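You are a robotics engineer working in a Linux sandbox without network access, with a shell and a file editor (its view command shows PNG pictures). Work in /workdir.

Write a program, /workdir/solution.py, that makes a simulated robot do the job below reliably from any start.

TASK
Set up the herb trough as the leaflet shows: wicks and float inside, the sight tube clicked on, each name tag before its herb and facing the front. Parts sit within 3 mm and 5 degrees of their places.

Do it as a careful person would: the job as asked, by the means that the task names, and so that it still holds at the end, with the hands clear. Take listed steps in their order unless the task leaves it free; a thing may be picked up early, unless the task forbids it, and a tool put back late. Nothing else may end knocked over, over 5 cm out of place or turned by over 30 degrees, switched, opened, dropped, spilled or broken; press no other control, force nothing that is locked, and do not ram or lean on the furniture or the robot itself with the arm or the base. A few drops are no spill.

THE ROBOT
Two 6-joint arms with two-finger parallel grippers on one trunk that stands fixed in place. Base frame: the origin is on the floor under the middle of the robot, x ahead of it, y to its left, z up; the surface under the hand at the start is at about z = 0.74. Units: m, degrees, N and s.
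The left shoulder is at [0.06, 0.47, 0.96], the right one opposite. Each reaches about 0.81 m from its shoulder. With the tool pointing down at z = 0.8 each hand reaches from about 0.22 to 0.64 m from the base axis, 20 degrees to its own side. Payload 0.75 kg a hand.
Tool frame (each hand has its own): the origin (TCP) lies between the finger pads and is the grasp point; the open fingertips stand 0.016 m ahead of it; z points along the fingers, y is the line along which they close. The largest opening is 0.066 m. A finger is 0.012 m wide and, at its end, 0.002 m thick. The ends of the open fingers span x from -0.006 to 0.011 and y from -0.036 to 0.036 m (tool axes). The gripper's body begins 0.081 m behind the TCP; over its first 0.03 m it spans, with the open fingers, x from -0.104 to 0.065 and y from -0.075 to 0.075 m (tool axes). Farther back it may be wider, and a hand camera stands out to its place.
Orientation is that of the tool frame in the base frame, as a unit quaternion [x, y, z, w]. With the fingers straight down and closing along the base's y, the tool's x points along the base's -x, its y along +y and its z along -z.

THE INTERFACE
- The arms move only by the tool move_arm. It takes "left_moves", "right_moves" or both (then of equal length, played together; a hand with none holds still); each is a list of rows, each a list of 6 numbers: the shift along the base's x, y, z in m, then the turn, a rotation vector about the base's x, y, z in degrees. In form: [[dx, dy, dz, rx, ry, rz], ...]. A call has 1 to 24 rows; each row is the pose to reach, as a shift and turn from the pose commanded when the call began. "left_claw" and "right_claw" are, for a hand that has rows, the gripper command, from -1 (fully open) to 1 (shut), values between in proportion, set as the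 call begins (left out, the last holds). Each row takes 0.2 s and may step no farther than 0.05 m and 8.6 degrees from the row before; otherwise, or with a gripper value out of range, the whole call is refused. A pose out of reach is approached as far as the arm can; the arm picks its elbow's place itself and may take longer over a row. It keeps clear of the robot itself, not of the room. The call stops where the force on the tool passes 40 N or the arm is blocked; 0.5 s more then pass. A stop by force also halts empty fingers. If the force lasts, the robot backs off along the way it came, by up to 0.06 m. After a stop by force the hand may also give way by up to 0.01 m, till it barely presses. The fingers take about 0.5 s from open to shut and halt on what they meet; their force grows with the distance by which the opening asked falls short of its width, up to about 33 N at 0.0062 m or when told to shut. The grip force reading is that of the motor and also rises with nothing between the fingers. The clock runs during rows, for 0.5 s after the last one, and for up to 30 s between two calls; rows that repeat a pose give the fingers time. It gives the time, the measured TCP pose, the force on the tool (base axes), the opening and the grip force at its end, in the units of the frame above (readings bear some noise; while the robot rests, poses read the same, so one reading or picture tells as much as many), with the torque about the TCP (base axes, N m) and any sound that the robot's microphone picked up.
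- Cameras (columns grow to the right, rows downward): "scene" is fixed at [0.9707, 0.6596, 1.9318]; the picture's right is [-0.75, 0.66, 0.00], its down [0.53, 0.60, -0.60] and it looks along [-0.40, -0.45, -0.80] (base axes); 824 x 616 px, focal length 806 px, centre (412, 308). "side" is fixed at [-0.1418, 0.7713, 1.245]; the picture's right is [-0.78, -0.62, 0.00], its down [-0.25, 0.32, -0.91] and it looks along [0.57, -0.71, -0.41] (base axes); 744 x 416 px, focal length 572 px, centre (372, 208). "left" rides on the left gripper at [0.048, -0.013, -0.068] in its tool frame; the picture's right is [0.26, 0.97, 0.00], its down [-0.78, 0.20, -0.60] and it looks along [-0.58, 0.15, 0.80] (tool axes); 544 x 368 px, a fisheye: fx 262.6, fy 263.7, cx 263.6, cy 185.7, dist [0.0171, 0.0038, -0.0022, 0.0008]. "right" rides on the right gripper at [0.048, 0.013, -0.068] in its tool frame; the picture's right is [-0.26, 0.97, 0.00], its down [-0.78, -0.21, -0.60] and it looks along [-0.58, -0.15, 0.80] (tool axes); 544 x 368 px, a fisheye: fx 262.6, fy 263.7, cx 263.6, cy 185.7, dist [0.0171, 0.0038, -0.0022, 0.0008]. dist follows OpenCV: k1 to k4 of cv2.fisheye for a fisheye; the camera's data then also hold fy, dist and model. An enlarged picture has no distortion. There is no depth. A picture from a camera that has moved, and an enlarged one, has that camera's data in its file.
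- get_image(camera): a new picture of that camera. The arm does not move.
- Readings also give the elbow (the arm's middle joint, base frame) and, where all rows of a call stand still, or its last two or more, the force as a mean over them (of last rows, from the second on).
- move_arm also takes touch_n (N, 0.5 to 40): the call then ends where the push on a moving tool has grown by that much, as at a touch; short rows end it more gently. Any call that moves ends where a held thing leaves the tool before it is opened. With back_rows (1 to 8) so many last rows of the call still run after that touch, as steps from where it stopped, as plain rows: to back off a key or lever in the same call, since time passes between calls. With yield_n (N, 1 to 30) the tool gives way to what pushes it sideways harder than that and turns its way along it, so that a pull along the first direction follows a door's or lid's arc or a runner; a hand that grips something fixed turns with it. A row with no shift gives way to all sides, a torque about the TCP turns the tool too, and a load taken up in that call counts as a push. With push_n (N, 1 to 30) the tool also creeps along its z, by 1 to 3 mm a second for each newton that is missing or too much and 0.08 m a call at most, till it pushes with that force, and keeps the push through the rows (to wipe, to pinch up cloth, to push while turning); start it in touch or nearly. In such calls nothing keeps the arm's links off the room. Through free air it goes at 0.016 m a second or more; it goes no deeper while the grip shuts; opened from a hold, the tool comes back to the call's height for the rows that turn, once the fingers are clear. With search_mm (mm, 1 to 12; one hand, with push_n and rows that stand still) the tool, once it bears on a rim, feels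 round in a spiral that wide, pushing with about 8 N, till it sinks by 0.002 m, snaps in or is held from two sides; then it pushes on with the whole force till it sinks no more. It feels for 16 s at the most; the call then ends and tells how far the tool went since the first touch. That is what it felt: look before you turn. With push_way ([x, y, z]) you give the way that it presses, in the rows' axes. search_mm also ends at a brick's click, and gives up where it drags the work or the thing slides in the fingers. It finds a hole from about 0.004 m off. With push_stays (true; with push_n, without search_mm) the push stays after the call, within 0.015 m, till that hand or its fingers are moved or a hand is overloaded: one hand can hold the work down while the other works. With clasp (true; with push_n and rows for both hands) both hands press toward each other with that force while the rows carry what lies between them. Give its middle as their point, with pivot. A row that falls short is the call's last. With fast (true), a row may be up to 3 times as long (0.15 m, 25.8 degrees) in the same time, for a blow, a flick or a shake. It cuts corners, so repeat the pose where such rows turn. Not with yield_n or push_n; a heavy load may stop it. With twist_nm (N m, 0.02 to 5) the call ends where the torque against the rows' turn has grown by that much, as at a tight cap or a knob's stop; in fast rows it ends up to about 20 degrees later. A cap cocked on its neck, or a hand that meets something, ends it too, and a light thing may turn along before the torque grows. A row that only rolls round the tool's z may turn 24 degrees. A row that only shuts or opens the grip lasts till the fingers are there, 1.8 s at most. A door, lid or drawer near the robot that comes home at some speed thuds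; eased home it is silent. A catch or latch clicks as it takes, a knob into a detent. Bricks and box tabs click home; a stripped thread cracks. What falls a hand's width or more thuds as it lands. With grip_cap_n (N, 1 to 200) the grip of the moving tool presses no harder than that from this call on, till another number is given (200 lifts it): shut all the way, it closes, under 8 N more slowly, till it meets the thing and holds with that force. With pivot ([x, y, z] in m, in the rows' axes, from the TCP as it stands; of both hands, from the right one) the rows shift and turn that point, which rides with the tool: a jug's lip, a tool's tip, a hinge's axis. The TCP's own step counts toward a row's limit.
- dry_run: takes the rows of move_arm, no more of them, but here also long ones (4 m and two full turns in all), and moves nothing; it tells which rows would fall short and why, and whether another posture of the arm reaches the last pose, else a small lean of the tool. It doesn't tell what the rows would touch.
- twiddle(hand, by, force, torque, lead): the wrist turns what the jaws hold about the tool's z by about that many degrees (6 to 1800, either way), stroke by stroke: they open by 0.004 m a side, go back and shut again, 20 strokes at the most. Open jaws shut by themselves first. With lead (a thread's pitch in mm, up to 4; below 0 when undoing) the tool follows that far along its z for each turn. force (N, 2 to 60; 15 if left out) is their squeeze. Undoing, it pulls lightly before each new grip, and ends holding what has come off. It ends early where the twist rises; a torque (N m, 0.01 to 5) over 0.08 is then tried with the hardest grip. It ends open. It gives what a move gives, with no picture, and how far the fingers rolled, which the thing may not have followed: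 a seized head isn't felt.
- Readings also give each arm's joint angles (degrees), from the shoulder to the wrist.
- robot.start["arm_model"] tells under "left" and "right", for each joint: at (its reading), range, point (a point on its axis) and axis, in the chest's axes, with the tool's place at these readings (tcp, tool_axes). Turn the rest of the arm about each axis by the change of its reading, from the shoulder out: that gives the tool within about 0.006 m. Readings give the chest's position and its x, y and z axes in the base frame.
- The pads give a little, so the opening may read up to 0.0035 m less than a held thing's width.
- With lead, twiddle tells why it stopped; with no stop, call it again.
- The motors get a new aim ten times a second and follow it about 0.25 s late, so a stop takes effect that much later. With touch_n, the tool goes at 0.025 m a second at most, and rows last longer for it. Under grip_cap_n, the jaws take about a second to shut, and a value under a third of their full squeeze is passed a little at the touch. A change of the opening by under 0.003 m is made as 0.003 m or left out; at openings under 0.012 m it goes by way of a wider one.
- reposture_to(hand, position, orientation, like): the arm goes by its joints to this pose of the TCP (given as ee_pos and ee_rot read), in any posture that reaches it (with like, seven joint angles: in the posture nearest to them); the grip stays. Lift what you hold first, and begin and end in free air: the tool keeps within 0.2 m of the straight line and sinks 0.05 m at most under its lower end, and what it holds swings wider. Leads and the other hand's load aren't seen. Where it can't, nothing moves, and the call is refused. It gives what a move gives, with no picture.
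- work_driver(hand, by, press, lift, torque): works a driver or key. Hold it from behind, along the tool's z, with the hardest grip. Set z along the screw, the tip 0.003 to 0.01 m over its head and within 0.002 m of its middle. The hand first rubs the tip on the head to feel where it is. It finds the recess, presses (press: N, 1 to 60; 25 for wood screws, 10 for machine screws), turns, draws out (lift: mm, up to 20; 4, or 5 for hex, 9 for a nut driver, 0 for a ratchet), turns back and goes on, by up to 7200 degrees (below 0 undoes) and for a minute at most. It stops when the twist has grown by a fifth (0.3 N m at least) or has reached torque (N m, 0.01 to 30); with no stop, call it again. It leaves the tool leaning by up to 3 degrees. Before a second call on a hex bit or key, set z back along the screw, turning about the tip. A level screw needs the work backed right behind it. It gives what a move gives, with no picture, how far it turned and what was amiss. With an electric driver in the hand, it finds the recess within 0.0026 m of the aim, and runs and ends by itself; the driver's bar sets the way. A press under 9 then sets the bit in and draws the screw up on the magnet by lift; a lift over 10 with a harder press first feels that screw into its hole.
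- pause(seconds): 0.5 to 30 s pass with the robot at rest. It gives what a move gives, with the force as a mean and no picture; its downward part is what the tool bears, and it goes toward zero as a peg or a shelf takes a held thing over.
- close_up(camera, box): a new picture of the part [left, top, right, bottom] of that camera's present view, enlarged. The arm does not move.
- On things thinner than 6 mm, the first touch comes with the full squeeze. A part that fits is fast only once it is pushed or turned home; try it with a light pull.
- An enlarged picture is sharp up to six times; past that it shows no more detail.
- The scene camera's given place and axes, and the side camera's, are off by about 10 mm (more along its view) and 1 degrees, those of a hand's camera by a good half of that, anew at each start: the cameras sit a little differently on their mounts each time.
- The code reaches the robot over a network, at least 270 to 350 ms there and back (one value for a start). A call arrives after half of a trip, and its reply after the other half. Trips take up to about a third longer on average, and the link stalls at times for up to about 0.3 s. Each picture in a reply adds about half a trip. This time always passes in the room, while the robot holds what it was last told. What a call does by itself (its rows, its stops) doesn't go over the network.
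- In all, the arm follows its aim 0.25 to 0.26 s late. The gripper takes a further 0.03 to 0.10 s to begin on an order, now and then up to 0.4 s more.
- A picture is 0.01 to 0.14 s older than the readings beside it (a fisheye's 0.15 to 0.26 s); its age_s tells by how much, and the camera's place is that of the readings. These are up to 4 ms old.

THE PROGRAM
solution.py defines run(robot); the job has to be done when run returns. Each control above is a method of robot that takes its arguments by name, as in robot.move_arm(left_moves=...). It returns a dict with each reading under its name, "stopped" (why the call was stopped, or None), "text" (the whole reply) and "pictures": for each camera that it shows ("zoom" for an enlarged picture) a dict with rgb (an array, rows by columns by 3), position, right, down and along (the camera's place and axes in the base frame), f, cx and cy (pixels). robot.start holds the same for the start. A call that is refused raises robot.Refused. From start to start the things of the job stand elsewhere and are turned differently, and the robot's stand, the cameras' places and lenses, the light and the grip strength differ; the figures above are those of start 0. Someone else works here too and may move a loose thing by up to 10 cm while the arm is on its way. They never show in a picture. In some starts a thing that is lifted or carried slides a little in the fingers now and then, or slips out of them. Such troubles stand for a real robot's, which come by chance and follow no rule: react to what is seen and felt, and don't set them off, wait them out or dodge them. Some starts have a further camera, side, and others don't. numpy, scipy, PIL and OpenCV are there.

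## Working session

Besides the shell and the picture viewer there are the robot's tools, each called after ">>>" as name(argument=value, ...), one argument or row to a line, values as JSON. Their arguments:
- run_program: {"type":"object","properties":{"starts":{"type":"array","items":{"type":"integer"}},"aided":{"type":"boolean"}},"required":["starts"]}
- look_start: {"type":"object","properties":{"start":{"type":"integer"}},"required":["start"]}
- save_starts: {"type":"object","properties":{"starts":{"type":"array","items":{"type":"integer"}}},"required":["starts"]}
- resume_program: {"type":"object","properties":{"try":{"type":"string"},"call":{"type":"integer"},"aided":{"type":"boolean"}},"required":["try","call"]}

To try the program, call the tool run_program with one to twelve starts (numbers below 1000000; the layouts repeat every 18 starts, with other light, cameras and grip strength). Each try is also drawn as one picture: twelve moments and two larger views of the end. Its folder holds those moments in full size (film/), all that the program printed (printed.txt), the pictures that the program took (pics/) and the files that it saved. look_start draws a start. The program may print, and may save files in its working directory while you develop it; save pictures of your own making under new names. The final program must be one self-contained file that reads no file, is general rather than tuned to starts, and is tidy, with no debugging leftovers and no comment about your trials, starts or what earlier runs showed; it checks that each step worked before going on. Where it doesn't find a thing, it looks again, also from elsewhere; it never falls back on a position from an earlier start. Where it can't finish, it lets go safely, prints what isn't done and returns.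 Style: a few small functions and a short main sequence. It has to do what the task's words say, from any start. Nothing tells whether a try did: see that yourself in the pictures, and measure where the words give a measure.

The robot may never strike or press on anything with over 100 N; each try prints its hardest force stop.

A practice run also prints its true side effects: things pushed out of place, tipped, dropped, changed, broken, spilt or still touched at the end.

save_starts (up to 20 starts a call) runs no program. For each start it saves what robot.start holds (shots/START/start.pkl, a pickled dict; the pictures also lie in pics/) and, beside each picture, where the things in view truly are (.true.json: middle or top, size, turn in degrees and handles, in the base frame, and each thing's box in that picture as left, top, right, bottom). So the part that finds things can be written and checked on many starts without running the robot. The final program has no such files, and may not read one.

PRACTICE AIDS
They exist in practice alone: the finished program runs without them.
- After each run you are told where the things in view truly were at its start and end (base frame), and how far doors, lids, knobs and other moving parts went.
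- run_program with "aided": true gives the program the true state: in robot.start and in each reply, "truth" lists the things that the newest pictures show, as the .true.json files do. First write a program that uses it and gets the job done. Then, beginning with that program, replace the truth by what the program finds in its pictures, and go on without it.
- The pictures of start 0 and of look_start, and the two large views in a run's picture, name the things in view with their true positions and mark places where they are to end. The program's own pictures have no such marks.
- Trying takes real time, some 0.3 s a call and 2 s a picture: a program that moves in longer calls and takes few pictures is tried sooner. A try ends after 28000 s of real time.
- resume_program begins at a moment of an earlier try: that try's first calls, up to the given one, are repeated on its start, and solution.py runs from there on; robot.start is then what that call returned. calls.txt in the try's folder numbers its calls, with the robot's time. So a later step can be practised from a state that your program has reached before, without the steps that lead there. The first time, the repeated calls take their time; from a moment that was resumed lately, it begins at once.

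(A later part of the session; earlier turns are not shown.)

>>> run_program(
  starts=[42,46,50,45,51,36,40,43,44,48,52,53],
  aided=true,
)

```text
start 42: the program ran to its end; ended at 1034 s after 542 calls; force stops 0; side effects: none; picture: runs/016_start42/film.png
truly, at the start (base frame, m): herb trough middle [0.493, -0.026, 0.777], turned -88.0 degrees; trough deck middle [0.467, 0.361, 0.768], turned 0.0 degrees; basil pot middle [0.613, -0.165, 0.797], turned -18.0 degrees; basil name tag middle [0.555, -0.262, 0.769], turned -89.0 degrees; wick stick middle [0.556, 0.264, 0.77], turned 95.0 degrees; chives pot middle [0.511, -0.445, 0.806], turned 10.0 degrees; chives name tag middle [0.45, -0.263, 0.769], turned -89.0 degrees; wick stick middle [0.614, 0.07, 0.761], turned 25.0 degrees; sage pot middle [0.368, -0.424, 0.806], turned 34.0 degrees; sage name tag middle [0.345, -0.265, 0.769], turned -89.0 degrees; wick stick middle [0.638, 0.121, 0.761], turned -103.0 degrees; gauge float middle [0.516, 0.231, 0.793], turned 90.0 degrees; sight tube middle [0.586, 0.23, 0.774], turned 90.0 degrees; herb pot board middle [0.451, -0.323, 0.752], turned -89.0 degrees; trough deck board middle [0.467, 0.306, 0.752], turned -90.0 degrees; serviette middle [0.713, -0.339, 0.76], its own corners [[0.642, -0.375, 0.751], [0.669, -0.269, 0.758], [0.671, -0.286, 0.757], [0.787, -0.435, 0.741]], 25% lying open
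truly, at the end (base frame, m): herb trough middle [0.462, -0.021, 0.777], turned -88.0 degrees; trough deck middle [0.462, -0.02, 0.809], turned -87.0 degrees; basil pot middle [0.472, 0.082, 0.834], turned -28.0 degrees; basil name tag middle [0.418, 0.078, 0.818], turned -87.0 degrees; wick stick middle [0.478, -0.08, 0.766], turned 92.0 degrees; chives pot middle [0.476, 0.001, 0.834], turned 110.0 degrees; chives name tag middle [0.421, -0.001, 0.818], turned -87.0 degrees; wick stick middle [0.475, 0.001, 0.766], turned 10.0 degrees; sage pot middle [0.479, -0.079, 0.834], turned 175.0 degrees; sage name tag middle [0.424, -0.082, 0.818], turned -87.0 degrees; wick stick middle [0.472, 0.081, 0.766], turned -68.0 degrees; gauge float middle [0.489, -0.138, 0.789], turned -65.0 degrees; sight tube middle [0.49, -0.136, 0.838], turned -20.0 degrees; herb pot board middle [0.451, -0.323, 0.752], turned -89.0 degrees; red sock middle [0.458, 0.525, 0.759], its own corners (two of the hem, then the upper outer ends) [[0.535, 0.537, 0.747], [0.431, 0.544, 0.741], [0.449, 0.512, 0.741], [0.446, 0.466, 0.743]], the middle of its top edge [0.483, 0.539, 0.797], 34% lying open; trough deck board middle [0.467, 0.306, 0.752], turned -90.0 degrees
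{'The herb trough is set up.': 1}

start 46: the program ran to its end; ended at 1154 s after 591 calls; force stops 0; side effects: none; picture: runs/016_start46/film.png
truly, at the start (base frame, m): herb trough middle [0.488, -0.008, 0.777], turned -89.0 degrees; trough deck middle [0.431, 0.391, 0.768], turned 177.0 degrees; basil pot middle [0.597, -0.286, 0.806], turned -94.0 degrees; basil name tag middle [0.552, -0.28, 0.769], turned -95.0 degrees; wick stick middle [0.343, 0.068, 0.761], turned -27.0 degrees; chives pot middle [0.437, -0.485, 0.797], turned -138.0 degrees; chives name tag middle [0.447, -0.271, 0.769], turned -95.0 degrees; wick stick middle [0.579, 0.049, 0.761], turned -125.0 degrees; sage pot middle [0.31, -0.398, 0.806], turned 9.0 degrees; sage name tag middle [0.342, -0.262, 0.769], turned -95.0 degrees; wick stick middle [0.34, 0.103, 0.761], turned -135.0 degrees; gauge float middle [0.505, 0.225, 0.793], turned 90.0 degrees; sight tube middle [0.575, 0.225, 0.774], turned 90.0 degrees; herb pot board middle [0.442, -0.33, 0.752], turned -95.0 degrees; trough deck board middle [0.455, 0.3, 0.752], turned -90.0 degrees
truly, at the end (base frame, m): herb trough middle [0.44, -0.012, 0.777], turned -91.0 degrees; trough deck middle [0.441, -0.011, 0.809], turned -91.0 degrees; basil pot middle [0.457, 0.088, 0.834], turned -29.0 degrees; basil name tag middle [0.403, 0.089, 0.818], turned -91.0 degrees; wick stick middle [0.455, 0.008, 0.766], turned -129.0 degrees; chives pot middle [0.456, 0.008, 0.834], turned 56.0 degrees; chives name tag middle [0.402, 0.009, 0.818], turned -91.0 degrees; wick stick middle [0.456, 0.088, 0.766], turned -107.0 degrees; sage pot middle [0.455, -0.072, 0.834], turned 166.0 degrees; sage name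 tag middle [0.4, -0.07, 0.818], turned -90.0 degrees; wick stick middle [0.454, -0.072, 0.766], turned 169.0 degrees; gauge float middle [0.461, -0.13, 0.789], turned -149.0 degrees; sight tube middle [0.461, -0.13, 0.838], turned -27.0 degrees; herb pot board middle [0.441, -0.331, 0.752], turned -95.0 degrees; red sock middle [0.458, 0.526, 0.759], its own corners (two of the hem, then the upper outer ends) [[0.534, 0.537, 0.747], [0.431, 0.544, 0.741], [0.449, 0.513, 0.741], [0.446, 0.466, 0.743]], the middle of its top edge [0.483, 0.539, 0.797], 34% lying open; trough deck board middle [0.455, 0.3, 0.752], turned -90.0 degrees
{'Trying again: the wick is out of reach.': 2, 'The herb trough is set up.': 1}

start 50: the program ran to its end; ended at 1611 s after 835 calls; force stops 0; side effects: none; picture: runs/016_start50/film.png
truly, at the start (base frame, m): herb trough middle [0.504, -0.105, 0.777], turned -85.0 degrees; trough deck middle [0.447, 0.265, 0.768], turned -2.0 degrees; basil pot middle [0.438, -0.606, 0.797], turned 114.0 degrees; basil name tag middle [0.553, -0.352, 0.769], turned -88.0 degrees; wick stick middle [0.319, 0.042, 0.761], turned 167.0 degrees; chives pot middle [0.532, -0.512, 0.806], turned -1.0 degrees; chives name tag middle [0.448, -0.355, 0.769], turned -88.0 degrees; wick stick middle [0.576, 0.057, 0.746], turned -3.0 degrees; sage pot middle [0.43, -0.452, 0.806], turned -42.0 degrees; sage name tag middle [0.344, -0.359, 0.769], turned -88.0 degrees; wick stick middle [0.602, -0.003, 0.761], turned 112.0 degrees; gauge float middle [0.492, 0.133, 0.793], turned 88.0 degrees; sight tube middle [0.562, 0.13, 0.774], turned 88.0 degrees; trough deck board middle [0.445, 0.21, 0.752], turned -92.0 degrees;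 herb pot board middle [0.451, -0.415, 0.752], turned -88.0 degrees; herb trough leaflet middle [0.76, -0.137, 0.873], turned -93.0 degrees
truly, at the end (base frame, m): herb trough middle [0.446, -0.125, 0.777], turned -88.0 degrees; trough deck middle [0.447, -0.125, 0.809], turned -88.0 degrees; basil pot middle [0.458, -0.024, 0.834], turned -111.0 degrees; basil name tag middle [0.403, -0.026, 0.818], turned -88.0 degrees; wick stick middle [0.463, -0.184, 0.766], turned 91.0 degrees; chives pot middle [0.461, -0.104, 0.834], turned -10.0 degrees; chives name tag middle [0.406, -0.107, 0.818], turned -88.0 degrees; wick stick middle [0.457, -0.024, 0.766], turned -172.0 degrees; sage pot middle [0.464, -0.185, 0.834], turned -63.0 degrees; sage name tag middle [0.41, -0.186, 0.818], turned -88.0 degrees; wick stick middle [0.46, -0.104, 0.766], turned 91.0 degrees; gauge float middle [0.473, -0.242, 0.789], turned -87.0 degrees; sight tube middle [0.474, -0.242, 0.838], turned 80.0 degrees; red sock middle [0.458, 0.425, 0.759], its own corners (two of the hem, then the upper outer ends) [[0.535, 0.437, 0.747], [0.431, 0.444, 0.741], [0.449, 0.412, 0.741], [0.446, 0.366, 0.743]], the middle of its top edge [0.483, 0.439, 0.797], 34% lying open; herb pot board middle [0.451, -0.415, 0.752], turned -88.0 degrees; trough deck board middle [0.445, 0.21, 0.752], turned -92.0 degrees
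{'Trying again: the deck slipped from the fingers.': 1, 'The herb trough is set up.': 1}

start 45: the program ran to its end; ended at 1041 s after 551 calls; force stops 0; side effects: none; picture: runs/016_start45/film.png
truly, at the start (base frame, m): herb trough middle [0.552, 0.004, 0.777], turned -92.0 degrees; trough deck middle [0.505, 0.355, 0.768], turned 0.0 degrees; basil pot middle [0.569, -0.349, 0.806], turned 23.0 degrees; basil name tag middle [0.625, -0.264, 0.769], turned -90.0 degrees; wick stick middle [0.467, 0.247, 0.77], turned 74.0 degrees; chives pot middle [0.489, -0.501, 0.797], turned 20.0 degrees; chives name tag middle [0.52, -0.264, 0.769], turned -90.0 degrees; wick stick middle [0.423, 0.061, 0.761], turned -144.0 degrees; sage pot middle [0.35, -0.103, 0.797], turned 61.0 degrees; sage name tag middle [0.415, -0.265, 0.769], turned -90.0 degrees; wick stick middle [0.647, 0.18, 0.77], turned -3.0 degrees; gauge float middle [0.555, 0.225, 0.793], turned 90.0 degrees; sight tube middle [0.625, 0.225, 0.774], turned 90.0 degrees; trough deck board middle [0.505, 0.3, 0.752], turned -90.0 degrees; herb pot board middle [0.52, -0.324, 0.752], turned -90.0 degrees
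truly, at the end (base frame, m): herb trough middle [0.558, 0.004, 0.777], turned -93.0 degrees; trough deck middle [0.559, 0.005, 0.809], turned -93.0 degrees; basil pot middle [0.577, 0.103, 0.834], turned -7.0 degrees; basil name tag middle [0.523, 0.106, 0.818], turned -93.0 degrees; chives pot middle [0.573, 0.025, 0.834], turned 136.0 degrees; chives name tag middle [0.52, 0.027, 0.818], turned -92.0 degrees; wick stick middle [0.57, -0.056, 0.766], turned -113.0 degrees; sage pot middle [0.57, -0.055, 0.834], turned 128.0 degrees; sage name tag middle [0.516, -0.053, 0.818], turned -92.0 degrees; wick stick middle [0.577, 0.104, 0.766], turned 50.0 degrees; gauge float middle [0.575, -0.114, 0.789], turned 106.0 degrees; sight tube middle [0.575, -0.114, 0.838], turned 121.0 degrees; red sock middle [0.508, 0.525, 0.759], its own corners (two of the hem, then the upper outer ends) [[0.585, 0.537, 0.747], [0.481, 0.544, 0.741], [0.499, 0.512, 0.741], [0.496, 0.466, 0.743]], the middle of its top edge [0.533, 0.539, 0.797], 34% lying open; herb pot board middle [0.519, -0.325, 0.752], turned -90.0 degrees; trough deck board middle [0.505, 0.3, 0.752], turned -90.0 degrees
{'Trying again: the basil pot is not where it was expected.': 1, 'The herb trough is set up.': 1}

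start 51: the program ran to its end; ended at 926 s after 515 calls; force stops 0; side effects: none; picture: runs/016_start51/film.png
truly, at the start (base frame, m): herb trough middle [0.435, -0.01, 0.777], turned -90.0 degrees; trough deck middle [0.409, 0.367, 0.768], turned -7.0 degrees; basil pot middle [0.455, -0.314, 0.806], turned -11.0 degrees; basil name tag middle [0.505, -0.276, 0.769], turned -92.0 degrees; wick stick middle [0.548, 0.019, 0.761], turned 76.0 degrees; chives pot middle [0.553, -0.069, 0.797], turned -114.0 degrees; chives name tag middle [0.4, -0.273, 0.769], turned -92.0 degrees; wick stick middle [0.32, 0.134, 0.761], turned -169.0 degrees; sage pot middle [0.333, -0.489, 0.797], turned 41.0 degrees; sage name tag middle [0.295, -0.27, 0.769], turned -92.0 degrees; wick stick middle [0.411, 0.24, 0.77], turned -3.0 degrees; gauge float middle [0.442, 0.232, 0.793], turned 83.0 degrees; sight tube middle [0.512, 0.223, 0.774], turned 83.0 degrees; herb pot board middle [0.398, -0.333, 0.752], turned -92.0 degrees; trough deck board middle [0.402, 0.312, 0.752], turned -97.0 degrees; herb trough leaflet middle [0.71, -0.01, 0.873], turned -90.0 degrees
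truly, at the end (base frame, m): herb trough middle [0.435, -0.012, 0.777], turned -90.0 degrees; trough deck middle [0.436, -0.011, 0.809], turned -90.0 degrees; basil pot middle [0.451, 0.09, 0.834], turned 110.0 degrees; basil name tag middle [0.396, 0.09, 0.818], turned -90.0 degrees; wick stick middle [0.45, 0.089, 0.766], turned -166.0 degrees; chives pot middle [0.451, 0.01, 0.834], turned -69.0 degrees; chives name tag middle [0.396, 0.01, 0.818], turned -90.0 degrees; wick stick middle [0.449, -0.071, 0.766], turned 105.0 degrees; sage pot middle [0.451, -0.07, 0.834], turned 122.0 degrees; sage name tag middle [0.396, -0.07, 0.818], turned -90.0 degrees; wick stick middle [0.45, 0.009, 0.766], turned -6.0 degrees; gauge float middle [0.456, -0.129, 0.789], turned 178.0 degrees; sight tube middle [0.457, -0.129, 0.838], turned -101.0 degrees; herb pot board middle [0.398, -0.333, 0.752], turned -92.0 degrees; trough deck board middle [0.402, 0.312, 0.752], turned -97.0 degrees; red sock middle [0.408, 0.526, 0.759], its own corners (two of the hem, then the upper outer ends) [[0.484, 0.537, 0.747], [0.381, 0.544, 0.741], [0.399, 0.513, 0.741], [0.396, 0.466, 0.743]], the middle of its top edge [0.433, 0.539, 0.797], 34% lying open
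{'The herb trough is set up.': 1}

start 36: the program ran to its end; ended at 1326 s after 415 calls; force stops 0; side effects: none; picture: runs/016_start36/film.png
truly, at the start (base frame, m): herb trough middle [0.494, -0.009, 0.777], turned -87.0 degrees; trough deck middle [0.455, 0.355, 0.768], turned 0.0 degrees; basil pot middle [0.491, -0.382, 0.806], turned -18.0 degrees; basil name tag middle [0.564, -0.26, 0.769], turned -89.0 degrees; wick stick middle [0.382, -0.032, 0.761], turned 120.0 degrees; chives pot middle [0.312, -0.474, 0.797], turned -28.0 degrees; chives name tag middle [0.459, -0.261, 0.769], turned -89.0 degrees; wick stick middle [0.556, 0.482, 0.761], turned 31.0 degrees; sage pot middle [0.405, -0.267, 0.806], turned 90.0 degrees; sage name tag middle [0.354, -0.262, 0.769], turned -89.0 degrees; wick stick middle [0.556, 0.179, 0.77], turned 42.0 degrees; gauge float middle [0.509, 0.214, 0.793], turned -15.0 degrees; sight tube middle [0.575, 0.225, 0.774], turned 90.0 degrees; herb pot board middle [0.46, -0.321, 0.752], turned -89.0 degrees; trough deck board middle [0.455, 0.3, 0.752], turned -90.0 degrees; serviette middle [0.713, -0.339, 0.76], its own corners [[0.642, -0.375, 0.751], [0.669, -0.269, 0.758], [0.671, -0.286, 0.757], [0.787, -0.435, 0.741]], 25% lying open
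truly, at the end (base frame, m): herb trough middle [0.494, -0.009, 0.777], turned -87.0 degrees; trough deck middle [0.455, 0.355, 0.768], turned 0.0 degrees; basil pot middle [0.491, -0.382, 0.806], turned -18.0 degrees; basil name tag middle [0.564, -0.26, 0.769], turned -89.0 degrees; wick stick middle [0.382, -0.032, 0.761], turned 120.0 degrees; chives pot middle [0.312, -0.474, 0.797], turned -28.0 degrees; chives name tag middle [0.459, -0.261, 0.769], turned -89.0 degrees; wick stick middle [0.556, 0.482, 0.761], turned 31.0 degrees; sage pot middle [0.405, -0.267, 0.806], turned 90.0 degrees; sage name tag middle [0.354, -0.262, 0.769], turned -89.0 degrees; wick stick middle [0.556, 0.179, 0.77], turned 42.0 degrees; gauge float middle [0.509, 0.214, 0.793], turned -15.0 degrees; sight tube middle [0.575, 0.225, 0.774], turned 90.0 degrees; red sock middle [0.458, 0.525, 0.759], its own corners (two of the hem, then the upper outer ends) [[0.535, 0.537, 0.747], [0.431, 0.544, 0.741], [0.449, 0.512, 0.741], [0.446, 0.466, 0.743]], the middle of its top edge [0.483, 0.539, 0.797], 34% lying open; trough deck board middle [0.455, 0.3, 0.752], turned -90.0 degrees; herb pot board middle [0.46, -0.321, 0.752], turned -89.0 degrees
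{'Trying again: the wick is out of reach.': 16, 'Given up: the wick could not be put in its place. Not in place: deck, basil pot, chives pot, sage pot, basil tag, chives tag, sage tag, float, sight t': 1}

start 40: the program ran to its end; ended at 778 s after 437 calls; force stops 0; side effects: none; picture: runs/016_start40/film.png
truly, at the start (base frame, m): herb trough middle [0.499, -0.056, 0.777], turned -88.0 degrees; trough deck middle [0.475, 0.309, 0.768], turned -2.0 degrees; basil pot middle [0.401, -0.332, 0.806], turned 101.0 degrees; basil name tag middle [0.555, -0.311, 0.769], turned -86.0 degrees; wick stick middle [0.306, -0.021, 0.761], turned 164.0 degrees; chives pot middle [0.574, -0.41, 0.806], turned -65.0 degrees; chives name tag middle [0.45, -0.319, 0.769], turned -86.0 degrees; wick stick middle [0.37, -0.045, 0.761], turned 109.0 degrees; sage pot middle [0.467, -0.485, 0.806], turned 3.0 degrees; sage name tag middle [0.346, -0.327, 0.769], turned -86.0 degrees; wick stick middle [0.372, 0.166, 0.77], turned 160.0 degrees; gauge float middle [0.516, 0.164, 0.793], turned -163.0 degrees; sight tube middle [0.589, 0.174, 0.774], turned 88.0 degrees; herb pot board middle [0.455, -0.379, 0.752], turned -86.0 degrees; trough deck board middle [0.472, 0.254, 0.752], turned -92.0 degrees
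truly, at the end (base frame, m): herb trough middle [0.498, -0.058, 0.777], turned -89.0 degrees; trough deck middle [0.498, -0.058, 0.809], turned -89.0 degrees; basil pot middle [0.511, 0.043, 0.834], turned -146.0 degrees; basil name tag middle [0.456, 0.041, 0.818], turned -89.0 degrees; wick stick middle [0.514, -0.117, 0.766], turned -14.0 degrees; chives pot middle [0.513, -0.037, 0.834], turned 44.0 degrees; chives name tag middle [0.458, -0.039, 0.818], turned -89.0 degrees; wick stick middle [0.512, -0.037, 0.766], turned 32.0 degrees; sage pot middle [0.514, -0.116, 0.834], turned -175.0 degrees; sage name tag middle [0.46, -0.118, 0.818], turned -88.0 degrees; wick stick middle [0.511, 0.043, 0.766], turned 99.0 degrees; gauge float middle [0.523, -0.176, 0.789], turned 19.0 degrees; sight tube middle [0.523, -0.175, 0.838], turned 117.0 degrees; red sock middle [0.458, 0.475, 0.759], its own corners (two of the hem, then the upper outer ends) [[0.535, 0.487, 0.747], [0.431, 0.494, 0.741], [0.449, 0.462, 0.741], [0.446, 0.416, 0.743]], the middle of its top edge [0.483, 0.489, 0.797], 34% lying open; herb pot board middle [0.453, -0.378, 0.752], turned -86.0 degrees; trough deck board middle [0.472, 0.254, 0.752], turned -92.0 degrees
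{'The herb trough is set up.': 1}

start 43: the program ran to its end; ended at 989 s after 529 calls; force stops 0; side effects: none; picture: runs/016_start43/film.png
truly, at the start (base frame, m): herb trough middle [0.487, -0.06, 0.777], turned -89.0 degrees; trough deck middle [0.474, 0.307, 0.768], turned 168.0 degrees; basil pot middle [0.582, -0.495, 0.806], turned 59.0 degrees; basil name tag middle [0.566, -0.313, 0.769], turned -95.0 degrees; wick stick middle [0.293, -0.114, 0.761], turned -29.0 degrees; chives pot middle [0.445, -0.62, 0.769], turned 172.0 degrees; chives name tag middle [0.461, -0.305, 0.769], turned -95.0 degrees; wick stick middle [0.381, -0.108, 0.761], turned 31.0 degrees; sage pot middle [0.309, -0.468, 0.806], turned -9.0 degrees; sage name tag middle [0.356, -0.296, 0.769], turned -95.0 degrees; wick stick middle [0.363, 0.028, 0.761], turned 53.0 degrees; gauge float middle [0.512, 0.165, 0.793], turned 64.0 degrees; sight tube middle [0.558, 0.173, 0.774], turned 53.0 degrees; trough deck board middle [0.451, 0.242, 0.752], turned -93.0 degrees; herb pot board middle [0.456, -0.365, 0.752], turned -95.0 degrees; herb trough leaflet middle [0.768, -0.085, 0.873], turned -88.0 degrees
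truly, at the end (base frame, m): herb trough middle [0.488, -0.062, 0.777], turned -88.0 degrees; trough deck middle [0.488, -0.063, 0.809], turned -88.0 degrees; basil pot middle [0.499, 0.038, 0.834], turned 153.0 degrees; basil name tag middle [0.443, 0.035, 0.818], turned -87.0 degrees; wick stick middle [0.504, -0.121, 0.766], turned -109.0 degrees; chives pot middle [0.501, -0.041, 0.834], turned -101.0 degrees; chives name tag middle [0.447, -0.044, 0.818], turned -88.0 degrees; wick stick middle [0.498, 0.039, 0.766], turned 75.0 degrees; sage pot middle [0.505, -0.122, 0.834], turned 174.0 degrees; sage name tag middle [0.45, -0.124, 0.818], turned -87.0 degrees; wick stick middle [0.501, -0.041, 0.766], turned -20.0 degrees; gauge float middle [0.515, -0.179, 0.789], turned -80.0 degrees; sight tube middle [0.515, -0.179, 0.838], turned 12.0 degrees; red sock middle [0.458, 0.476, 0.759], its own corners (two of the hem, then the upper outer ends) [[0.534, 0.487, 0.747], [0.431, 0.494, 0.741], [0.449, 0.463, 0.741], [0.446, 0.416, 0.743]], the middle of its top edge [0.483, 0.489, 0.797], 34% lying open; herb pot board middle [0.456, -0.364, 0.752], turned -94.0 degrees; trough deck board middle [0.45, 0.242, 0.752], turned -93.0 degrees
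{'Trying again: the deck slipped from the fingers.': 1, 'The herb trough is set up.': 1}

start 44: the program ran to its end; ended at 830 s after 465 calls; force stops 0; side effects: none; picture: runs/016_start44/film.png
truly, at the start (base frame, m): herb trough middle [0.444, -0.053, 0.777], turned -90.0 degrees; trough deck middle [0.405, 0.305, 0.768], turned 0.0 degrees; basil pot middle [0.481, -0.474, 0.806], turned 0.0 degrees; basil name tag middle [0.508, -0.326, 0.769], turned -94.0 degrees; wick stick middle [0.289, -0.089, 0.761], turned -27.0 degrees; chives pot middle [0.347, -0.356, 0.806], turned -93.0 degrees; chives name tag middle [0.403, -0.318, 0.769], turned -94.0 degrees; wick stick middle [0.57, 0.061, 0.761], turned 111.0 degrees; sage pot middle [0.305, -0.545, 0.797], turned 74.0 degrees; sage name tag middle [0.299, -0.311, 0.769], turned -94.0 degrees; wick stick middle [0.304, -0.045, 0.761], turned 25.0 degrees; gauge float middle [0.455, 0.175, 0.793], turned 90.0 degrees; sight tube middle [0.512, 0.183, 0.774], turned -85.0 degrees; herb pot board middle [0.399, -0.378, 0.752], turned -94.0 degrees; trough deck board middle [0.405, 0.25, 0.752], turned -90.0 degrees; herb trough leaflet middle [0.705, -0.045, 0.873], turned -90.0 degrees
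truly, at the end (base frame, m): herb trough middle [0.445, -0.046, 0.777], turned -89.0 degrees; trough deck middle [0.446, -0.045, 0.809], turned -89.0 degrees; basil pot middle [0.46, 0.055, 0.834], turned 133.0 degrees; basil name tag middle [0.405, 0.055, 0.818], turned -89.0 degrees; wick stick middle [0.461, -0.106, 0.766], turned -77.0 degrees; chives pot middle [0.46, -0.024, 0.834], turned 42.0 degrees; chives name tag middle [0.406, -0.025, 0.818], turned -90.0 degrees; wick stick middle [0.459, 0.054, 0.766], turned -175.0 degrees; sage pot middle [0.461, -0.105, 0.834], turned 111.0 degrees; sage name tag middle [0.407, -0.106, 0.818], turned -89.0 degrees; wick stick middle [0.46, -0.025, 0.766], turned 131.0 degrees; gauge float middle [0.469, -0.164, 0.789], turned -154.0 degrees; sight tube middle [0.47, -0.163, 0.838], turned -104.0 degrees; herb pot board middle [0.399, -0.377, 0.752], turned -94.0 degrees; red sock middle [0.408, 0.475, 0.759], its own corners (two of the hem, then the upper outer ends) [[0.485, 0.487, 0.747], [0.381, 0.494, 0.741], [0.399, 0.462, 0.741], [0.396, 0.416, 0.743]], the middle of its top edge [0.433, 0.489, 0.797], 34% lying open; trough deck board middle [0.405, 0.25, 0.752], turned -90.0 degrees
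{'Trying again: the sage pot slipped from the fingers.': 1, 'The herb trough is set up.': 1}

start 48: the program ran to its end; ended at 1082 s after 500 calls; force stops 0; side effects: none; picture: runs/016_start48/film.png
truly, at the start (base frame, m): herb trough middle [0.538, -0.017, 0.777], turned -96.0 degrees; trough deck middle [0.499, 0.36, 0.768], turned -2.0 degrees; basil pot middle [0.65, -0.348, 0.806], turned -90.0 degrees; basil name tag middle [0.61, -0.26, 0.769], turned -90.0 degrees; wick stick middle [0.508, 0.166, 0.761], turned 43.0 degrees; chives pot middle [0.693, -0.063, 0.769], turned -4.0 degrees; chives name tag middle [0.505, -0.26, 0.769], turned -90.0 degrees; wick stick middle [0.459, 0.203, 0.77], turned 106.0 degrees; sage pot middle [0.564, -0.484, 0.797], turned -134.0 degrees; sage name tag middle [0.4, -0.26, 0.769], turned -90.0 degrees; wick stick middle [0.425, -0.06, 0.761], turned -18.0 degrees; gauge float middle [0.525, 0.217, 0.793], turned -19.0 degrees; sight tube middle [0.615, 0.227, 0.774], turned 88.0 degrees; trough deck board middle [0.497, 0.305, 0.752], turned -92.0 degrees; herb pot board middle [0.505, -0.32, 0.752], turned -90.0 degrees
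truly, at the end (base frame, m): herb trough middle [0.515, -0.045, 0.777], turned -91.0 degrees; trough deck middle [0.612, 0.144, 0.779], turned -48.0 degrees; basil pot middle [0.65, -0.349, 0.806], turned -90.0 degrees; basil name tag middle [0.61, -0.261, 0.769], turned -90.0 degrees; wick stick middle [0.532, 0.055, 0.766], turned 127.0 degrees; chives pot middle [0.694, -0.063, 0.769], turned -4.0 degrees; chives name tag middle [0.505, -0.261, 0.769], turned -90.0 degrees; wick stick middle [0.53, -0.025, 0.766], turned 30.0 degrees; sage pot middle [0.564, -0.484, 0.797], turned -134.0 degrees; sage name tag middle [0.4, -0.261, 0.769], turned -90.0 degrees; wick stick middle [0.528, -0.105, 0.766], turned 14.0 degrees; gauge float middle [0.534, -0.164, 0.789], turned -92.0 degrees; sight tube middle [0.615, 0.227, 0.774], turned 88.0 degrees; herb pot board middle [0.505, -0.321, 0.752], turned -90.0 degrees; trough deck board middle [0.497, 0.305, 0.752], turned -92.0 degrees; red sock middle [0.508, 0.526, 0.759], its own corners (two of the hem, then the upper outer ends) [[0.584, 0.537, 0.747], [0.481, 0.544, 0.741], [0.499, 0.513, 0.741], [0.496, 0.466, 0.743]], the middle of its top edge [0.533, 0.539, 0.797], 34% lying open
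{'Trying again: the deck slipped from the fingers.': 1, 'Given up: the deck was not found. Not in place: deck, basil pot, chives pot, sage pot, basil tag, chives tag, sage tag, sight tube': 1}

start 52: the program ran to its end; ended at 931 s after 504 calls; force stops 0; side effects: none; picture: runs/016_start52/film.png
truly, at the start (base frame, m): herb trough middle [0.549, -0.054, 0.777], turned -95.0 degrees; trough deck middle [0.505, 0.305, 0.768], turned 0.0 degrees; basil pot middle [0.432, -0.123, 0.769], turned -174.0 degrees; basil name tag middle [0.626, -0.306, 0.769], turned -90.0 degrees; wick stick middle [0.425, 0.046, 0.761], turned 2.0 degrees; chives pot middle [0.461, -0.586, 0.797], turned 76.0 degrees; chives name tag middle [0.521, -0.306, 0.769], turned -90.0 degrees; wick stick middle [0.379, 0.068, 0.761], turned -114.0 degrees; sage pot middle [0.577, -0.373, 0.806], turned 98.0 degrees; sage name tag middle [0.416, -0.305, 0.769], turned -90.0 degrees; wick stick middle [0.583, 0.427, 0.761], turned -9.0 degrees; gauge float middle [0.543, 0.177, 0.793], turned -152.0 degrees; sight tube middle [0.625, 0.175, 0.774], turned 90.0 degrees; herb pot board middle [0.52, -0.366, 0.752], turned -90.0 degrees; trough deck board middle [0.505, 0.25, 0.752], turned -90.0 degrees
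truly, at the end (base frame, m): herb trough middle [0.554, -0.052, 0.777], turned -95.0 degrees; trough deck middle [0.555, -0.052, 0.809], turned -94.0 degrees; basil pot middle [0.577, 0.047, 0.834], turned 120.0 degrees; basil name tag middle [0.522, 0.05, 0.818], turned -94.0 degrees; wick stick middle [0.57, -0.033, 0.766], turned 33.0 degrees; chives pot middle [0.571, -0.033, 0.834], turned -146.0 degrees; chives name tag middle [0.516, -0.029, 0.818], turned -95.0 degrees; wick stick middle [0.564, -0.113, 0.766], turned -155.0 degrees; sage pot middle [0.565, -0.112, 0.834], turned -158.0 degrees; sage name tag middle [0.51, -0.109, 0.818], turned -94.0 degrees; wick stick middle [0.577, 0.047, 0.766], turned -87.0 degrees; gauge float middle [0.567, -0.171, 0.789], turned 135.0 degrees; sight tube middle [0.568, -0.171, 0.838], turned 163.0 degrees; red sock middle [0.508, 0.475, 0.759], its own corners (two of the hem, then the upper outer ends) [[0.585, 0.487, 0.747], [0.481, 0.494, 0.741], [0.499, 0.462, 0.741], [0.496, 0.416, 0.743]], the middle of its top edge [0.533, 0.489, 0.797], 34% lying open; herb pot board middle [0.52, -0.366, 0.752], turned -90.0 degrees; trough deck board middle [0.505, 0.25, 0.752], turned -90.0 degrees
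{'The herb trough is set up.': 1}

start 53: the program ran to its end; ended at 1260 s after 660 calls; force stops 0; side effects: none; picture: runs/016_start53/film.png
truly, at the start (base frame, m): herb trough middle [0.536, -0.013, 0.777], turned -97.0 degrees; trough deck middle [0.497, 0.363, 0.768], turned -3.0 degrees; basil pot middle [0.618, -0.388, 0.806], turned 172.0 degrees; basil name tag middle [0.603, -0.279, 0.769], turned -92.0 degrees; wick stick middle [0.622, 0.159, 0.751], turned 164.0 degrees; chives pot middle [0.697, -0.482, 0.797], turned 57.0 degrees; chives name tag middle [0.498, -0.275, 0.769], turned -92.0 degrees; wick stick middle [0.357, 0.103, 0.761], turned -85.0 degrees; sage pot middle [0.406, -0.573, 0.769], turned -178.0 degrees; sage name tag middle [0.393, -0.27, 0.769], turned -92.0 degrees; wick stick middle [0.367, 0.014, 0.761], turned 106.0 degrees; gauge float middle [0.545, 0.213, 0.793], turned 50.0 degrees; sight tube middle [0.594, 0.219, 0.774], turned 120.0 degrees; trough deck board middle [0.494, 0.308, 0.752], turned -93.0 degrees; herb pot board middle [0.496, -0.335, 0.752], turned -92.0 degrees
truly, at the end (base frame, m): herb trough middle [0.527, -0.028, 0.777], turned -101.0 degrees; trough deck middle [0.527, -0.029, 0.809], turned -100.0 degrees; basil pot middle [0.559, 0.067, 0.834], turned 25.0 degrees; basil name tag middle [0.506, 0.076, 0.818], turned -100.0 degrees; wick stick middle [0.559, 0.068, 0.766], turned 84.0 degrees; chives pot middle [0.545, -0.011, 0.834], turned 131.0 degrees; chives name tag middle [0.491, -0.002, 0.818], turned -100.0 degrees; wick stick middle [0.53, -0.09, 0.766], turned -141.0 degrees; sage pot middle [0.529, -0.09, 0.834], turned -69.0 degrees;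 sage name tag middle [0.476, -0.081, 0.818], turned -99.0 degrees; wick stick middle [0.544, -0.011, 0.766], turned 179.0 degrees; gauge float middle [0.527, -0.149, 0.789], turned -37.0 degrees; sight tube middle [0.527, -0.149, 0.838], turned -125.0 degrees; trough deck board middle [0.494, 0.308, 0.752], turned -93.0 degrees; herb pot board middle [0.495, -0.334, 0.752], turned -92.0 degrees; red sock middle [0.508, 0.525, 0.759], its own corners (two of the hem, then the upper outer ends) [[0.585, 0.537, 0.747], [0.481, 0.544, 0.741], [0.499, 0.512, 0.741], [0.496, 0.466, 0.743]], the middle of its top edge [0.533, 0.539, 0.797], 34% lying open
{'Trying again: the right arm does not reach there.': 1, 'The herb trough is set up.': 1}
```

```bash
cd /workdir; cat lg.sh; head -c 3500 runs/016_start36/log.txt
```

```text
#!/bin/bash
# lg.sh run from to
awk -v a=$2 -v b=$3 '{n=substr($1,2)+0} /^#/&&n>=a&&n<=b' runs/$1/log.txt | grep -v " text " | sed -E 's/^#([0-9]+) [0-9]+s +/\1 /; s/the .* tool went since the first touch//; s/stopped in row.*hand\)//; s/-0\.0/0/g; s/([ (|-])0\./\1./g; s/ cpu.*//' | cut -c1-${4:-130}
#60 106s find trough 0.87 ([0.49, -0.009, 0.789], '')
#60 106s find deck 0.85 ([0.451, 0.355, 0.78], '')
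#60 106s find basil pot 0.84 ([0.489, -0.383, 0.81], '')
#60 106s find chives pot 0.77 ([0.31, -0.475, 0.8], '')
#60 106s find sage pot 0.78 ([0.402, -0.267, 0.814], '')
#60 106s find basil tag 0.99 ([0.562, -0.259, 0.775], '')
#60 106s text basil tag 1 0.55 0.29
#60 106s text basil tag 1 0.58 0.47
#60 106s find chives tag 0.95 ([0.456, -0.26, 0.775], '')
#60 106s find sage tag 0.84 ([0.351, -0.262, 0.776], '')
#60 106s find float 0.98 ([0.504, 0.214, 0.805], '')
#60 106s find sight tube 0.86 ([0.571, 0.225, 0.786], '')
#60 106s find wick 0.99 ([0.551, 0.483, 0.772], '')
#60 106s find wick 0.96 ([0.378, -0.032, 0.771], '')
#60 106s find wick 0.72 ([0.738, 0.471, 0.795], 'lying')
#68 156s   confirm trough 3 0.95 (0.4 -0.6 -0.0|-0.0 0.0 -0.0)
#68 156s   confirm deck 3 1.00 (0.1 0.2 -0.3|0.3 -0.0 0.0)
#76 179s   confirm trough 3 0.81 (1.8 -1.0 -0.3|-0.2 0.0 0.2)
#76 179s   confirm basil pot 3 0.98 (0.9 1.2 0.7|0.6 -0.1 0.7)
#83 197s   confirm trough 3 0.78 (-2.0 -0.6 -0.5|0.0 0.0 -0.5)
#83 197s   confirm chives pot 3 0.92 (-0.1 0.1 -1.1|0.4 0.4 0.4)
#90 220s   confirm trough 3 0.84 (0.2 2.1 -0.2|0.3 0.2 0.4)
#90 220s   confirm sage pot 3 0.96 (0.4 -0.0 -1.0|0.0 0.1 0.2)
#97 237s   confirm trough 3 0.88 (0.6 0.2 -0.4|-0.0 0.1 0.2)
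#97 237s   confirm sage tag 3 0.91 (0.6 0.2 0.5|0.7 -0.7 0.1)
#97 237s text sage tag -1 0.59 0.28
#105 260s   confirm trough 3 0.00 (0.0 0.0 0.0|0.0 0.0 0.0)
#105 260s   confirm wick 3 0.65 (-1.8 -1.5 3.1|-2.1 3.9 -1.0)
#105 260s find wick 0.93 ([0.552, 0.179, 0.781], '')
#111 276s   confirm trough 3 0.85 (0.7 -0.6 0.6|-0.0 -0.4 0.5)
#111 276s   confirm wick 3 0.96 (-0.1 -0.1 0.8|-0.3 -0.1 0.3)
#111 276s plan wick inf cpu 50
#111 276s room [inf, inf, inf, inf] 0 []
#111 276s PRINT Trying again: the wick is out of reach.
#121 315s   confirm trough 3 0.79 (-1.5 0.0 0.9|-0.2 -0.2 -0.6)
#121 315s   confirm trough 3 0.81 (-0.3 -0.0 0.6|-0.6 0.0 -0.2)
#127 328s   confirm trough 3 0.73 (0.2 1.3 -1.5|0.8 0.1 -0.0)
#127 328s   confirm wick 3 0.99 (0.3 1.1 -0.8|0.9 0.1 -1.4)
#127 328s plan wick inf cpu 65
#127 328s room [inf, inf, inf, inf] 0 []
#127 328s PRINT Trying again: the wick is out of reach.
#137 368s   confirm trough 3 0.79 (-0.1 -0.7 1.1|-0.4 -0.1 0.1)
#137 368s   confirm trough 3 0.80 (-0.2 0.1 0.5|-0.2 0.0 -0.1)
#145 389s   confirm trough 3 0.81 (0.7 0.2 -0.3|0.0 0.0 0.4)
#145 389s   confirm wick 3 0.72 (-0.4 -1.0 2.1|-1.0 0.4 -0.2)
#145 389s find wick 0.87 ([0.378, -0.031, 0.772], '')
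#151 402s   confirm trough 3 0.81 (0.1 0.9 -0.9|0.2 -0.1 -0.5)
#151 402s   confirm wick 3 0.97 (0.5 1.1 -1.3|0.8 0.1 0.4)
#151 402s plan wick inf cpu 81
#151 402s room [inf, inf, inf, inf] 0 []
#151 402s PRINT Trying again: the wick is out of reach.
#162 446s   confirm trough 3 0.81 (-0.3 -1.2 0.4|-0.0 0.4 0.2)
#162 446s   confirm trough 3 0.81 (-0.1 -0.0 0.1|-0.0 0.3 0.1)
#170 468s   confirm trough 3 0.81 (0.2 -0.5 0.4|-0.1 -0.4 -0.1)
#170 468s   confirm wick 3 0.98 (-1.1 -0.9 2.2|-0.8 0.3 -1.0)
#170 468s plan wick inf cpu 98
#170 468s room [inf, inf, inf, inf] 0 []
#170 468s PRINT Trying again: the wick is out of reach.
#182 512s   confirm trough 3 0.82 (-0.9 1.1 -0.0|0.2 -0.0 -0.1)
#182 512s   confirm trough 3 0.83 (0.1 0.1 -0.3|0.1 -0.0 0.0)
#190 535s   confirm trough 3 0.88 (0.3 0.1 0.3|-0.4 0.0 0.0)
#190 535s   confirm wick 3 0.98 (0.3 -0.3 0.0|0.1 -0.3 0.2)
#190 535s plan wick inf cpu 114
#190 535s room [inf, inf, inf, 
```

View /workdir/runs/016_start36/film.png

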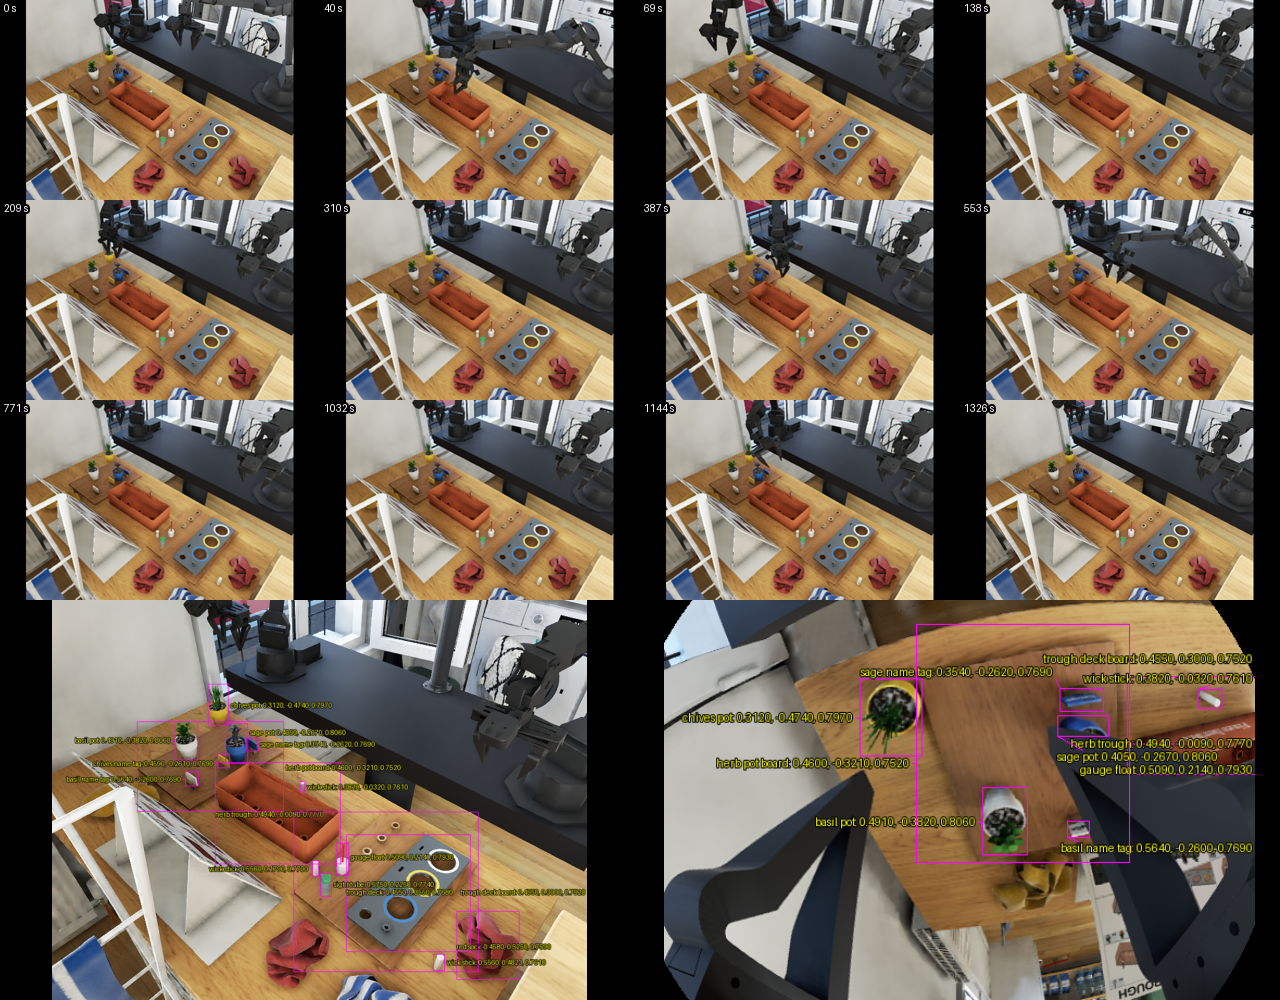

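```bash
cd /workdir; cat replay.py; echo ------; cat fake.py; echo -----; cat rec.py; cat par.sh; ls
```

```text
# dev only: replays a recorded run through its own solution.py up to call N; leaves the globals in G
import sys,os,pickle
os.environ['OPENBLAS_NUM_THREADS']='1'
sys.path.insert(0,'/workdir')
from rec import Replay,End
def replay(d,n,hook=None):
    d=os.path.abspath(d);G={'__name__':'sol'};exec(compile(open(d+'/solution.py').read(),d+'/solution.py','exec'),G)
    R=Replay(d);R.L=R.L[:n+1];o='/tmp/replay_'+d.split('/')[-1];os.makedirs(o,exist_ok=True);os.chdir(o)
    def cal(arms,V):
        for a,(c,m,rm) in zip(arms,pickle.load(open(d+'/cal.pkl','rb'))): a.chain=G['Chain'](a.shoulder);a.chain.__dict__=c;a.mount=m;a.read_mount=rm
        for v in V: v.locate()
    G['calibrate']=cal
    if hook: hook(G)
    try: G['run'](R)
    except End: pass
    os.chdir('/workdir');return G
------
# dev only: runs solution.py's logic against a kinematic stand-in after replaying a recorded survey
import sys,os,pickle,time,numpy as np
os.environ['OPENBLAS_NUM_THREADS']='1'
sys.path.insert(0,'/workdir')
from rec import Replay,End
G={'__name__':'sol'};exec(compile(open('/workdir/solution.py').read(),'/workdir/solution.py','exec'),G);globals().update({k:v for k,v in G.items() if k[0]!='_'})
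class Fake:
    class Refused(Exception): pass
    def __init__(s,d,trouble=0):
        s.R=Replay(d);s.start=s.R.start;s.n=0;s.t=0;s.N=sorted(s.R.files)[27]+1;s.cmd={};s.true=None;s.held={};s.rng=np.random.default_rng(trouble);s.trouble=trouble;s.gap={'left':.066,'right':.066}
        s.arms=[Arm(s,n) for n in('left','right')];s.r=dict(s.start);s.cmd={a.name:a.command for a in s.arms};s.pic=s.R.get(s.N-1)['pictures']['zoom'];s.d=d;s.cal(s.arms,[])
    def cal(s,arms,V):
        for a,(c,m,rm) in zip(arms,pickle.load(open(s.d+'/cal.pkl','rb'))): a.chain=Chain(a.shoulder);a.chain.__dict__=c;a.mount=m;a.read_mount=rm
        for v in V: v.locate()
    def views(s,arms):
        V=[];old=[a.reading for a in arms]
        for n,(name,k,r) in enumerate(s.R.L[:s.N]):
            for a in arms:
                if a.name+'_moves' in k: a.reading=r
                if k.get('camera')==a.name: V.append(View(a,s.R.get(n)['pictures']['zoom']))
        for a,r in zip(arms,old): a.reading=r
        return V
    def move_arm(s,**k):
        s.n+=1
        if s.true is None and 'b' in G['_D'] and G['_D']['b'].clutter: s.true={p:p.pose for p in G['_D']['b'].parts if p.pose is not None}
        if s.true and s.trouble>=100:
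            s.trouble=0
            for p in G['_D']['b'].tags: s.true[p]=shift([*(p.pose[:2,3]+s.rng.uniform(-.03,.03,2)),BOARD])@turn('z',s.rng.uniform(0,7))@p.stances[s.rng.integers(1,3)]
        for a in s.arms:
            if a.name+'_moves' not in k: continue
            rows=np.array(k[a.name+'_moves']);d=np.diff(np.r_[0*rows[:1],rows],axis=0);assert len(rows)<=24 and norm(d[:,:3]).max()<=.05;s.t+=.2*len(rows)+.9
            s.cmd[a.name]=moved(s.cmd[a.name],rows[-1]*[1,1,1,DEG,DEG,DEG]);q=a.nominal.joints(s.cmd[a.name]);q=q-a.sag(q-a.sag(q));q=np.clip(a.joints,q-a.FRICTION,q+a.FRICTION)
            if a.name in s.held:
                p,H=s.held[a.name];T=a.chain.tool(q)@H;fl=G['_D'].get('floor')
                e=None if fl is None else apply(fl,p.middle)-apply(T,p.middle)
                if fl is not None and norm(e[:2])<.01 and e[2]>0: q=a.chain.joints(shift(e[2]*Z)@a.chain.tool(q)) if e[2]<.002 else a.chain.joints(shift((apply(fl,p.middle)-apply(s.true[p],p.middle))*Z)@a.tool)
                M=a.chain.tool(q)@H@inv(s.true[p]);b=G['_D']['b']
                for m in b.assembly if p is b.host else [p]: s.true[m]=shift(((M@s.true[p])-s.true[p])[:3,3]*[1,1,0])@s.true[m] if p is b.host else M@s.true[m]
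                if s.trouble and s.rng.random()<.01: print('  [slip]',p.name);s.true[p]=shift(s.rng.uniform(-.02,.02,3)*[1,1,0])@s.origin;del s.held[a.name];s.gap[a.name]=0
            T=a.chain.tool(q)
            if a.name+'_claw' in k:
                g=(1-k[a.name+'_claw'])/2*.066;assert -1e-9<=g<=.0661
                if g<.001 and a.name not in s.held:
                    for p,P in s.true.items():
                        for gr in getattr(p,'grips',[])+getattr(p,'handles',[]):
                            if (abs(P@p.symmetries@gr.tool-T)*[1,1,1,20]).max((1,2)).min()<.08: s.held[a.name]=(p,inv(T)@P);s.gap[a.name]=gr.width-.001;s.origin=P
                    if a.name not in s.held: s.gap[a.name]=0
                elif g>=.001: s.held.pop(a.name,None);s.gap[a.name]=g
            T=a.nominal.tool(q);s.r={**s.r,a.name+'_ee_pos':T[:3,3],a.name+'_ee_rot':Rotation.from_matrix(T[:3,:3]).as_quat(),a.name+'_finger_gap':s.gap[a.name],'text':'heard: snap' if s.held and 'floor' in G['_D'] and abs(s.true[[*s.held.values()][0][0]]-G['_D']['floor'])[:3,3].max()<.002 and G['_D']['floor'][2,3]>.8 else ''};a.reading=s.r
        return s.r
    def close_up(s,camera,box):
        s.n+=1
        a=[a for a in s.arms if a.name==camera][0];C=a.read_pose()@a.read_mount;L=a.lens;c=np.array([L['cx'],L['cy']]);b=(np.reshape(box,(2,2))-c)/L['f'];b=np.tan(b);f=544/(b[1]-b[0]).max()
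        return {'pictures':{'zoom':dict(rgb=s.pic['rgb'],position=C[:3,3],right=C[:3,0],down=C[:3,1],along=C[:3,2],f=f,cx=-b[0,0]*f,cy=-b[0,1]*f)}}
def patch(F):
    real={k:G[k] for k in('fit','seek','find')}
    def mk(name,reach):
        def f(part,views,others,*a,**k):
            if F.true is None: return real[name](part,views,others,*a,**k)
            if part not in F.true: return .1
            C=F.true[part]@part.symmetries;old=part.pose;T=C[abs(C-(np.eye(4) if old is None else old)).sum((1,2)).argmin()]
            if name!='find' and norm((T-old)[:3,3])>reach: return .1
            part.pose=T;n=sum(len(outline(part,v,others)[0]) for v in views)
            if n<8: part.pose=None if name=='find' else old
            return .9*min(1,n/14)
        G[name]=f
    fl=G['face_lettering'];G['face_lettering']=lambda *a:fl(*a) if F.true is None else None
    mk('fit',.005);mk('seek',.015);mk('find',9)
if __name__=='__main__':
    a=sys.argv[1].split(':');d=os.path.abspath(a[0] if '/' in a[0] else f'runs/006_start{a[0]}');o='/tmp/fake_'+d.split('start')[-1];os.makedirs(o,exist_ok=True);os.chdir(o);F=Fake(d,int(a[1]) if a[1:] else 0);patch(F)
    G['calibrate']=F.cal;lk=Arm.look;Q=[]
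    def look(a,*x):
        if F.true is not None: return lk(a,*x)
        if not Q: Q.extend(F.views(G['_D']['b'].arms))
        return Q.pop(0)
    Arm.look=look
    G['overlay']=lambda *a:np.zeros((2,2,3),np.uint8)
    G['run'](F);print(sys.argv[1],'calls',F.n,'sim %.0f cpu %.0f'%(F.t,time.process_time()))
-----
# dev only: records every call of a run so that it can be replayed offline
import pickle,time,glob,cv2,numpy as np
class Rec:
    def __init__(s,robot):
        s._r=robot;s.start=robot.start;s.Refused=robot.Refused;s.f=open('rec.pkl','wb');s.n=0;s.pics=0;s.put('start',{},robot.start);s.t=0
    def put(s,name,k,r):
        r=dict(r);r['pictures']={c:{**p,'rgb':cv2.imencode('.png',p['rgb'],[cv2.IMWRITE_PNG_COMPRESSION,1])[1] if name=='start' else None} for c,p in r.get('pictures',{}).items()}
        pickle.dump((name,k,r),s.f);s.f.flush()
    def __getattr__(s,name):
        def call(**k):
            r=getattr(s._r,name)(**k);s.n+=1;s.pics+=name=='close_up';s.put(name,k,r);s.t=r.get('time_s',s.t);s.last=r;return r
        return call
def records(d):
    f=open(d+'/rec.pkl','rb');L=[]
    try:
        while True: L.append(pickle.load(f))
    except (EOFError,pickle.UnpicklingError): return L
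class End(BaseException): pass
class Replay:
    class Refused(Exception): pass
    def __init__(s,d):
        s.d=d;s.L=records(d);s.n=s.pics=0;s.start=s.L[0][2];s.t=0
        s.files=dict(zip([n for n,e in enumerate(s.L) if e[0]=='close_up'],sorted(glob.glob(d+'/pics/*_zoom.png'),key=lambda f:int(f.split('/')[-1].split('_')[0]))))
        for p in s.start['pictures'].values(): p['rgb']=cv2.imdecode(p['rgb'],1)
    def get(s,n):
        r=dict(s.L[n][2]);r['pictures']={c:{**p,'rgb':cv2.imread(s.files[n])[...,::-1].copy()} for c,p in r['pictures'].items()};return r
    def __getattr__(s,name):
        def call(**k):
            s.n+=1
            if s.n>=len(s.L) or s.L[s.n][0]!=name: raise End(s.n)
            r=s.get(s.n);s.t=r.get('time_s',s.t);s.last=r;return r
        return call
#!/bin/bash
# par.sh script args... : runs the script on each arg, two at a time
s=$1; shift; printf '%s\n' "$@" | xargs -P2 -n1 timeout 500 python3 $s 2>&1
__pycache__
an1.py
an2.py
an3.py
an4.py
an5.py
an6.py
an7.py
build.py
data
dev_exp.py
dev_log.py
dev_survey.py
draw.py
ed.py
fake.py
kin.py
lagdata.py
lg.sh
lib0.py
mont.py
mv.py
off.py
par.sh
pics
plot.py
rec.py
replay.py
rtext.py
runs
sfm.py
shots
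solution.py
src
src_v1
start0
t_bare.py
t_body.py
t_c.py
t_cal.py
t_col.py
t_dk.py
t_edge.py
t_find.py
t_flat.py
t_gauge.py
t_hard.py
t_kal.py
t_lag.py
t_lag2.py
t_miss.py
t_piece.py
t_plan.py
t_servo.py
t_shape.py
t_text.py
t_votes.py
t_w.py
t_why.py
tab.py
tr.py
v
```

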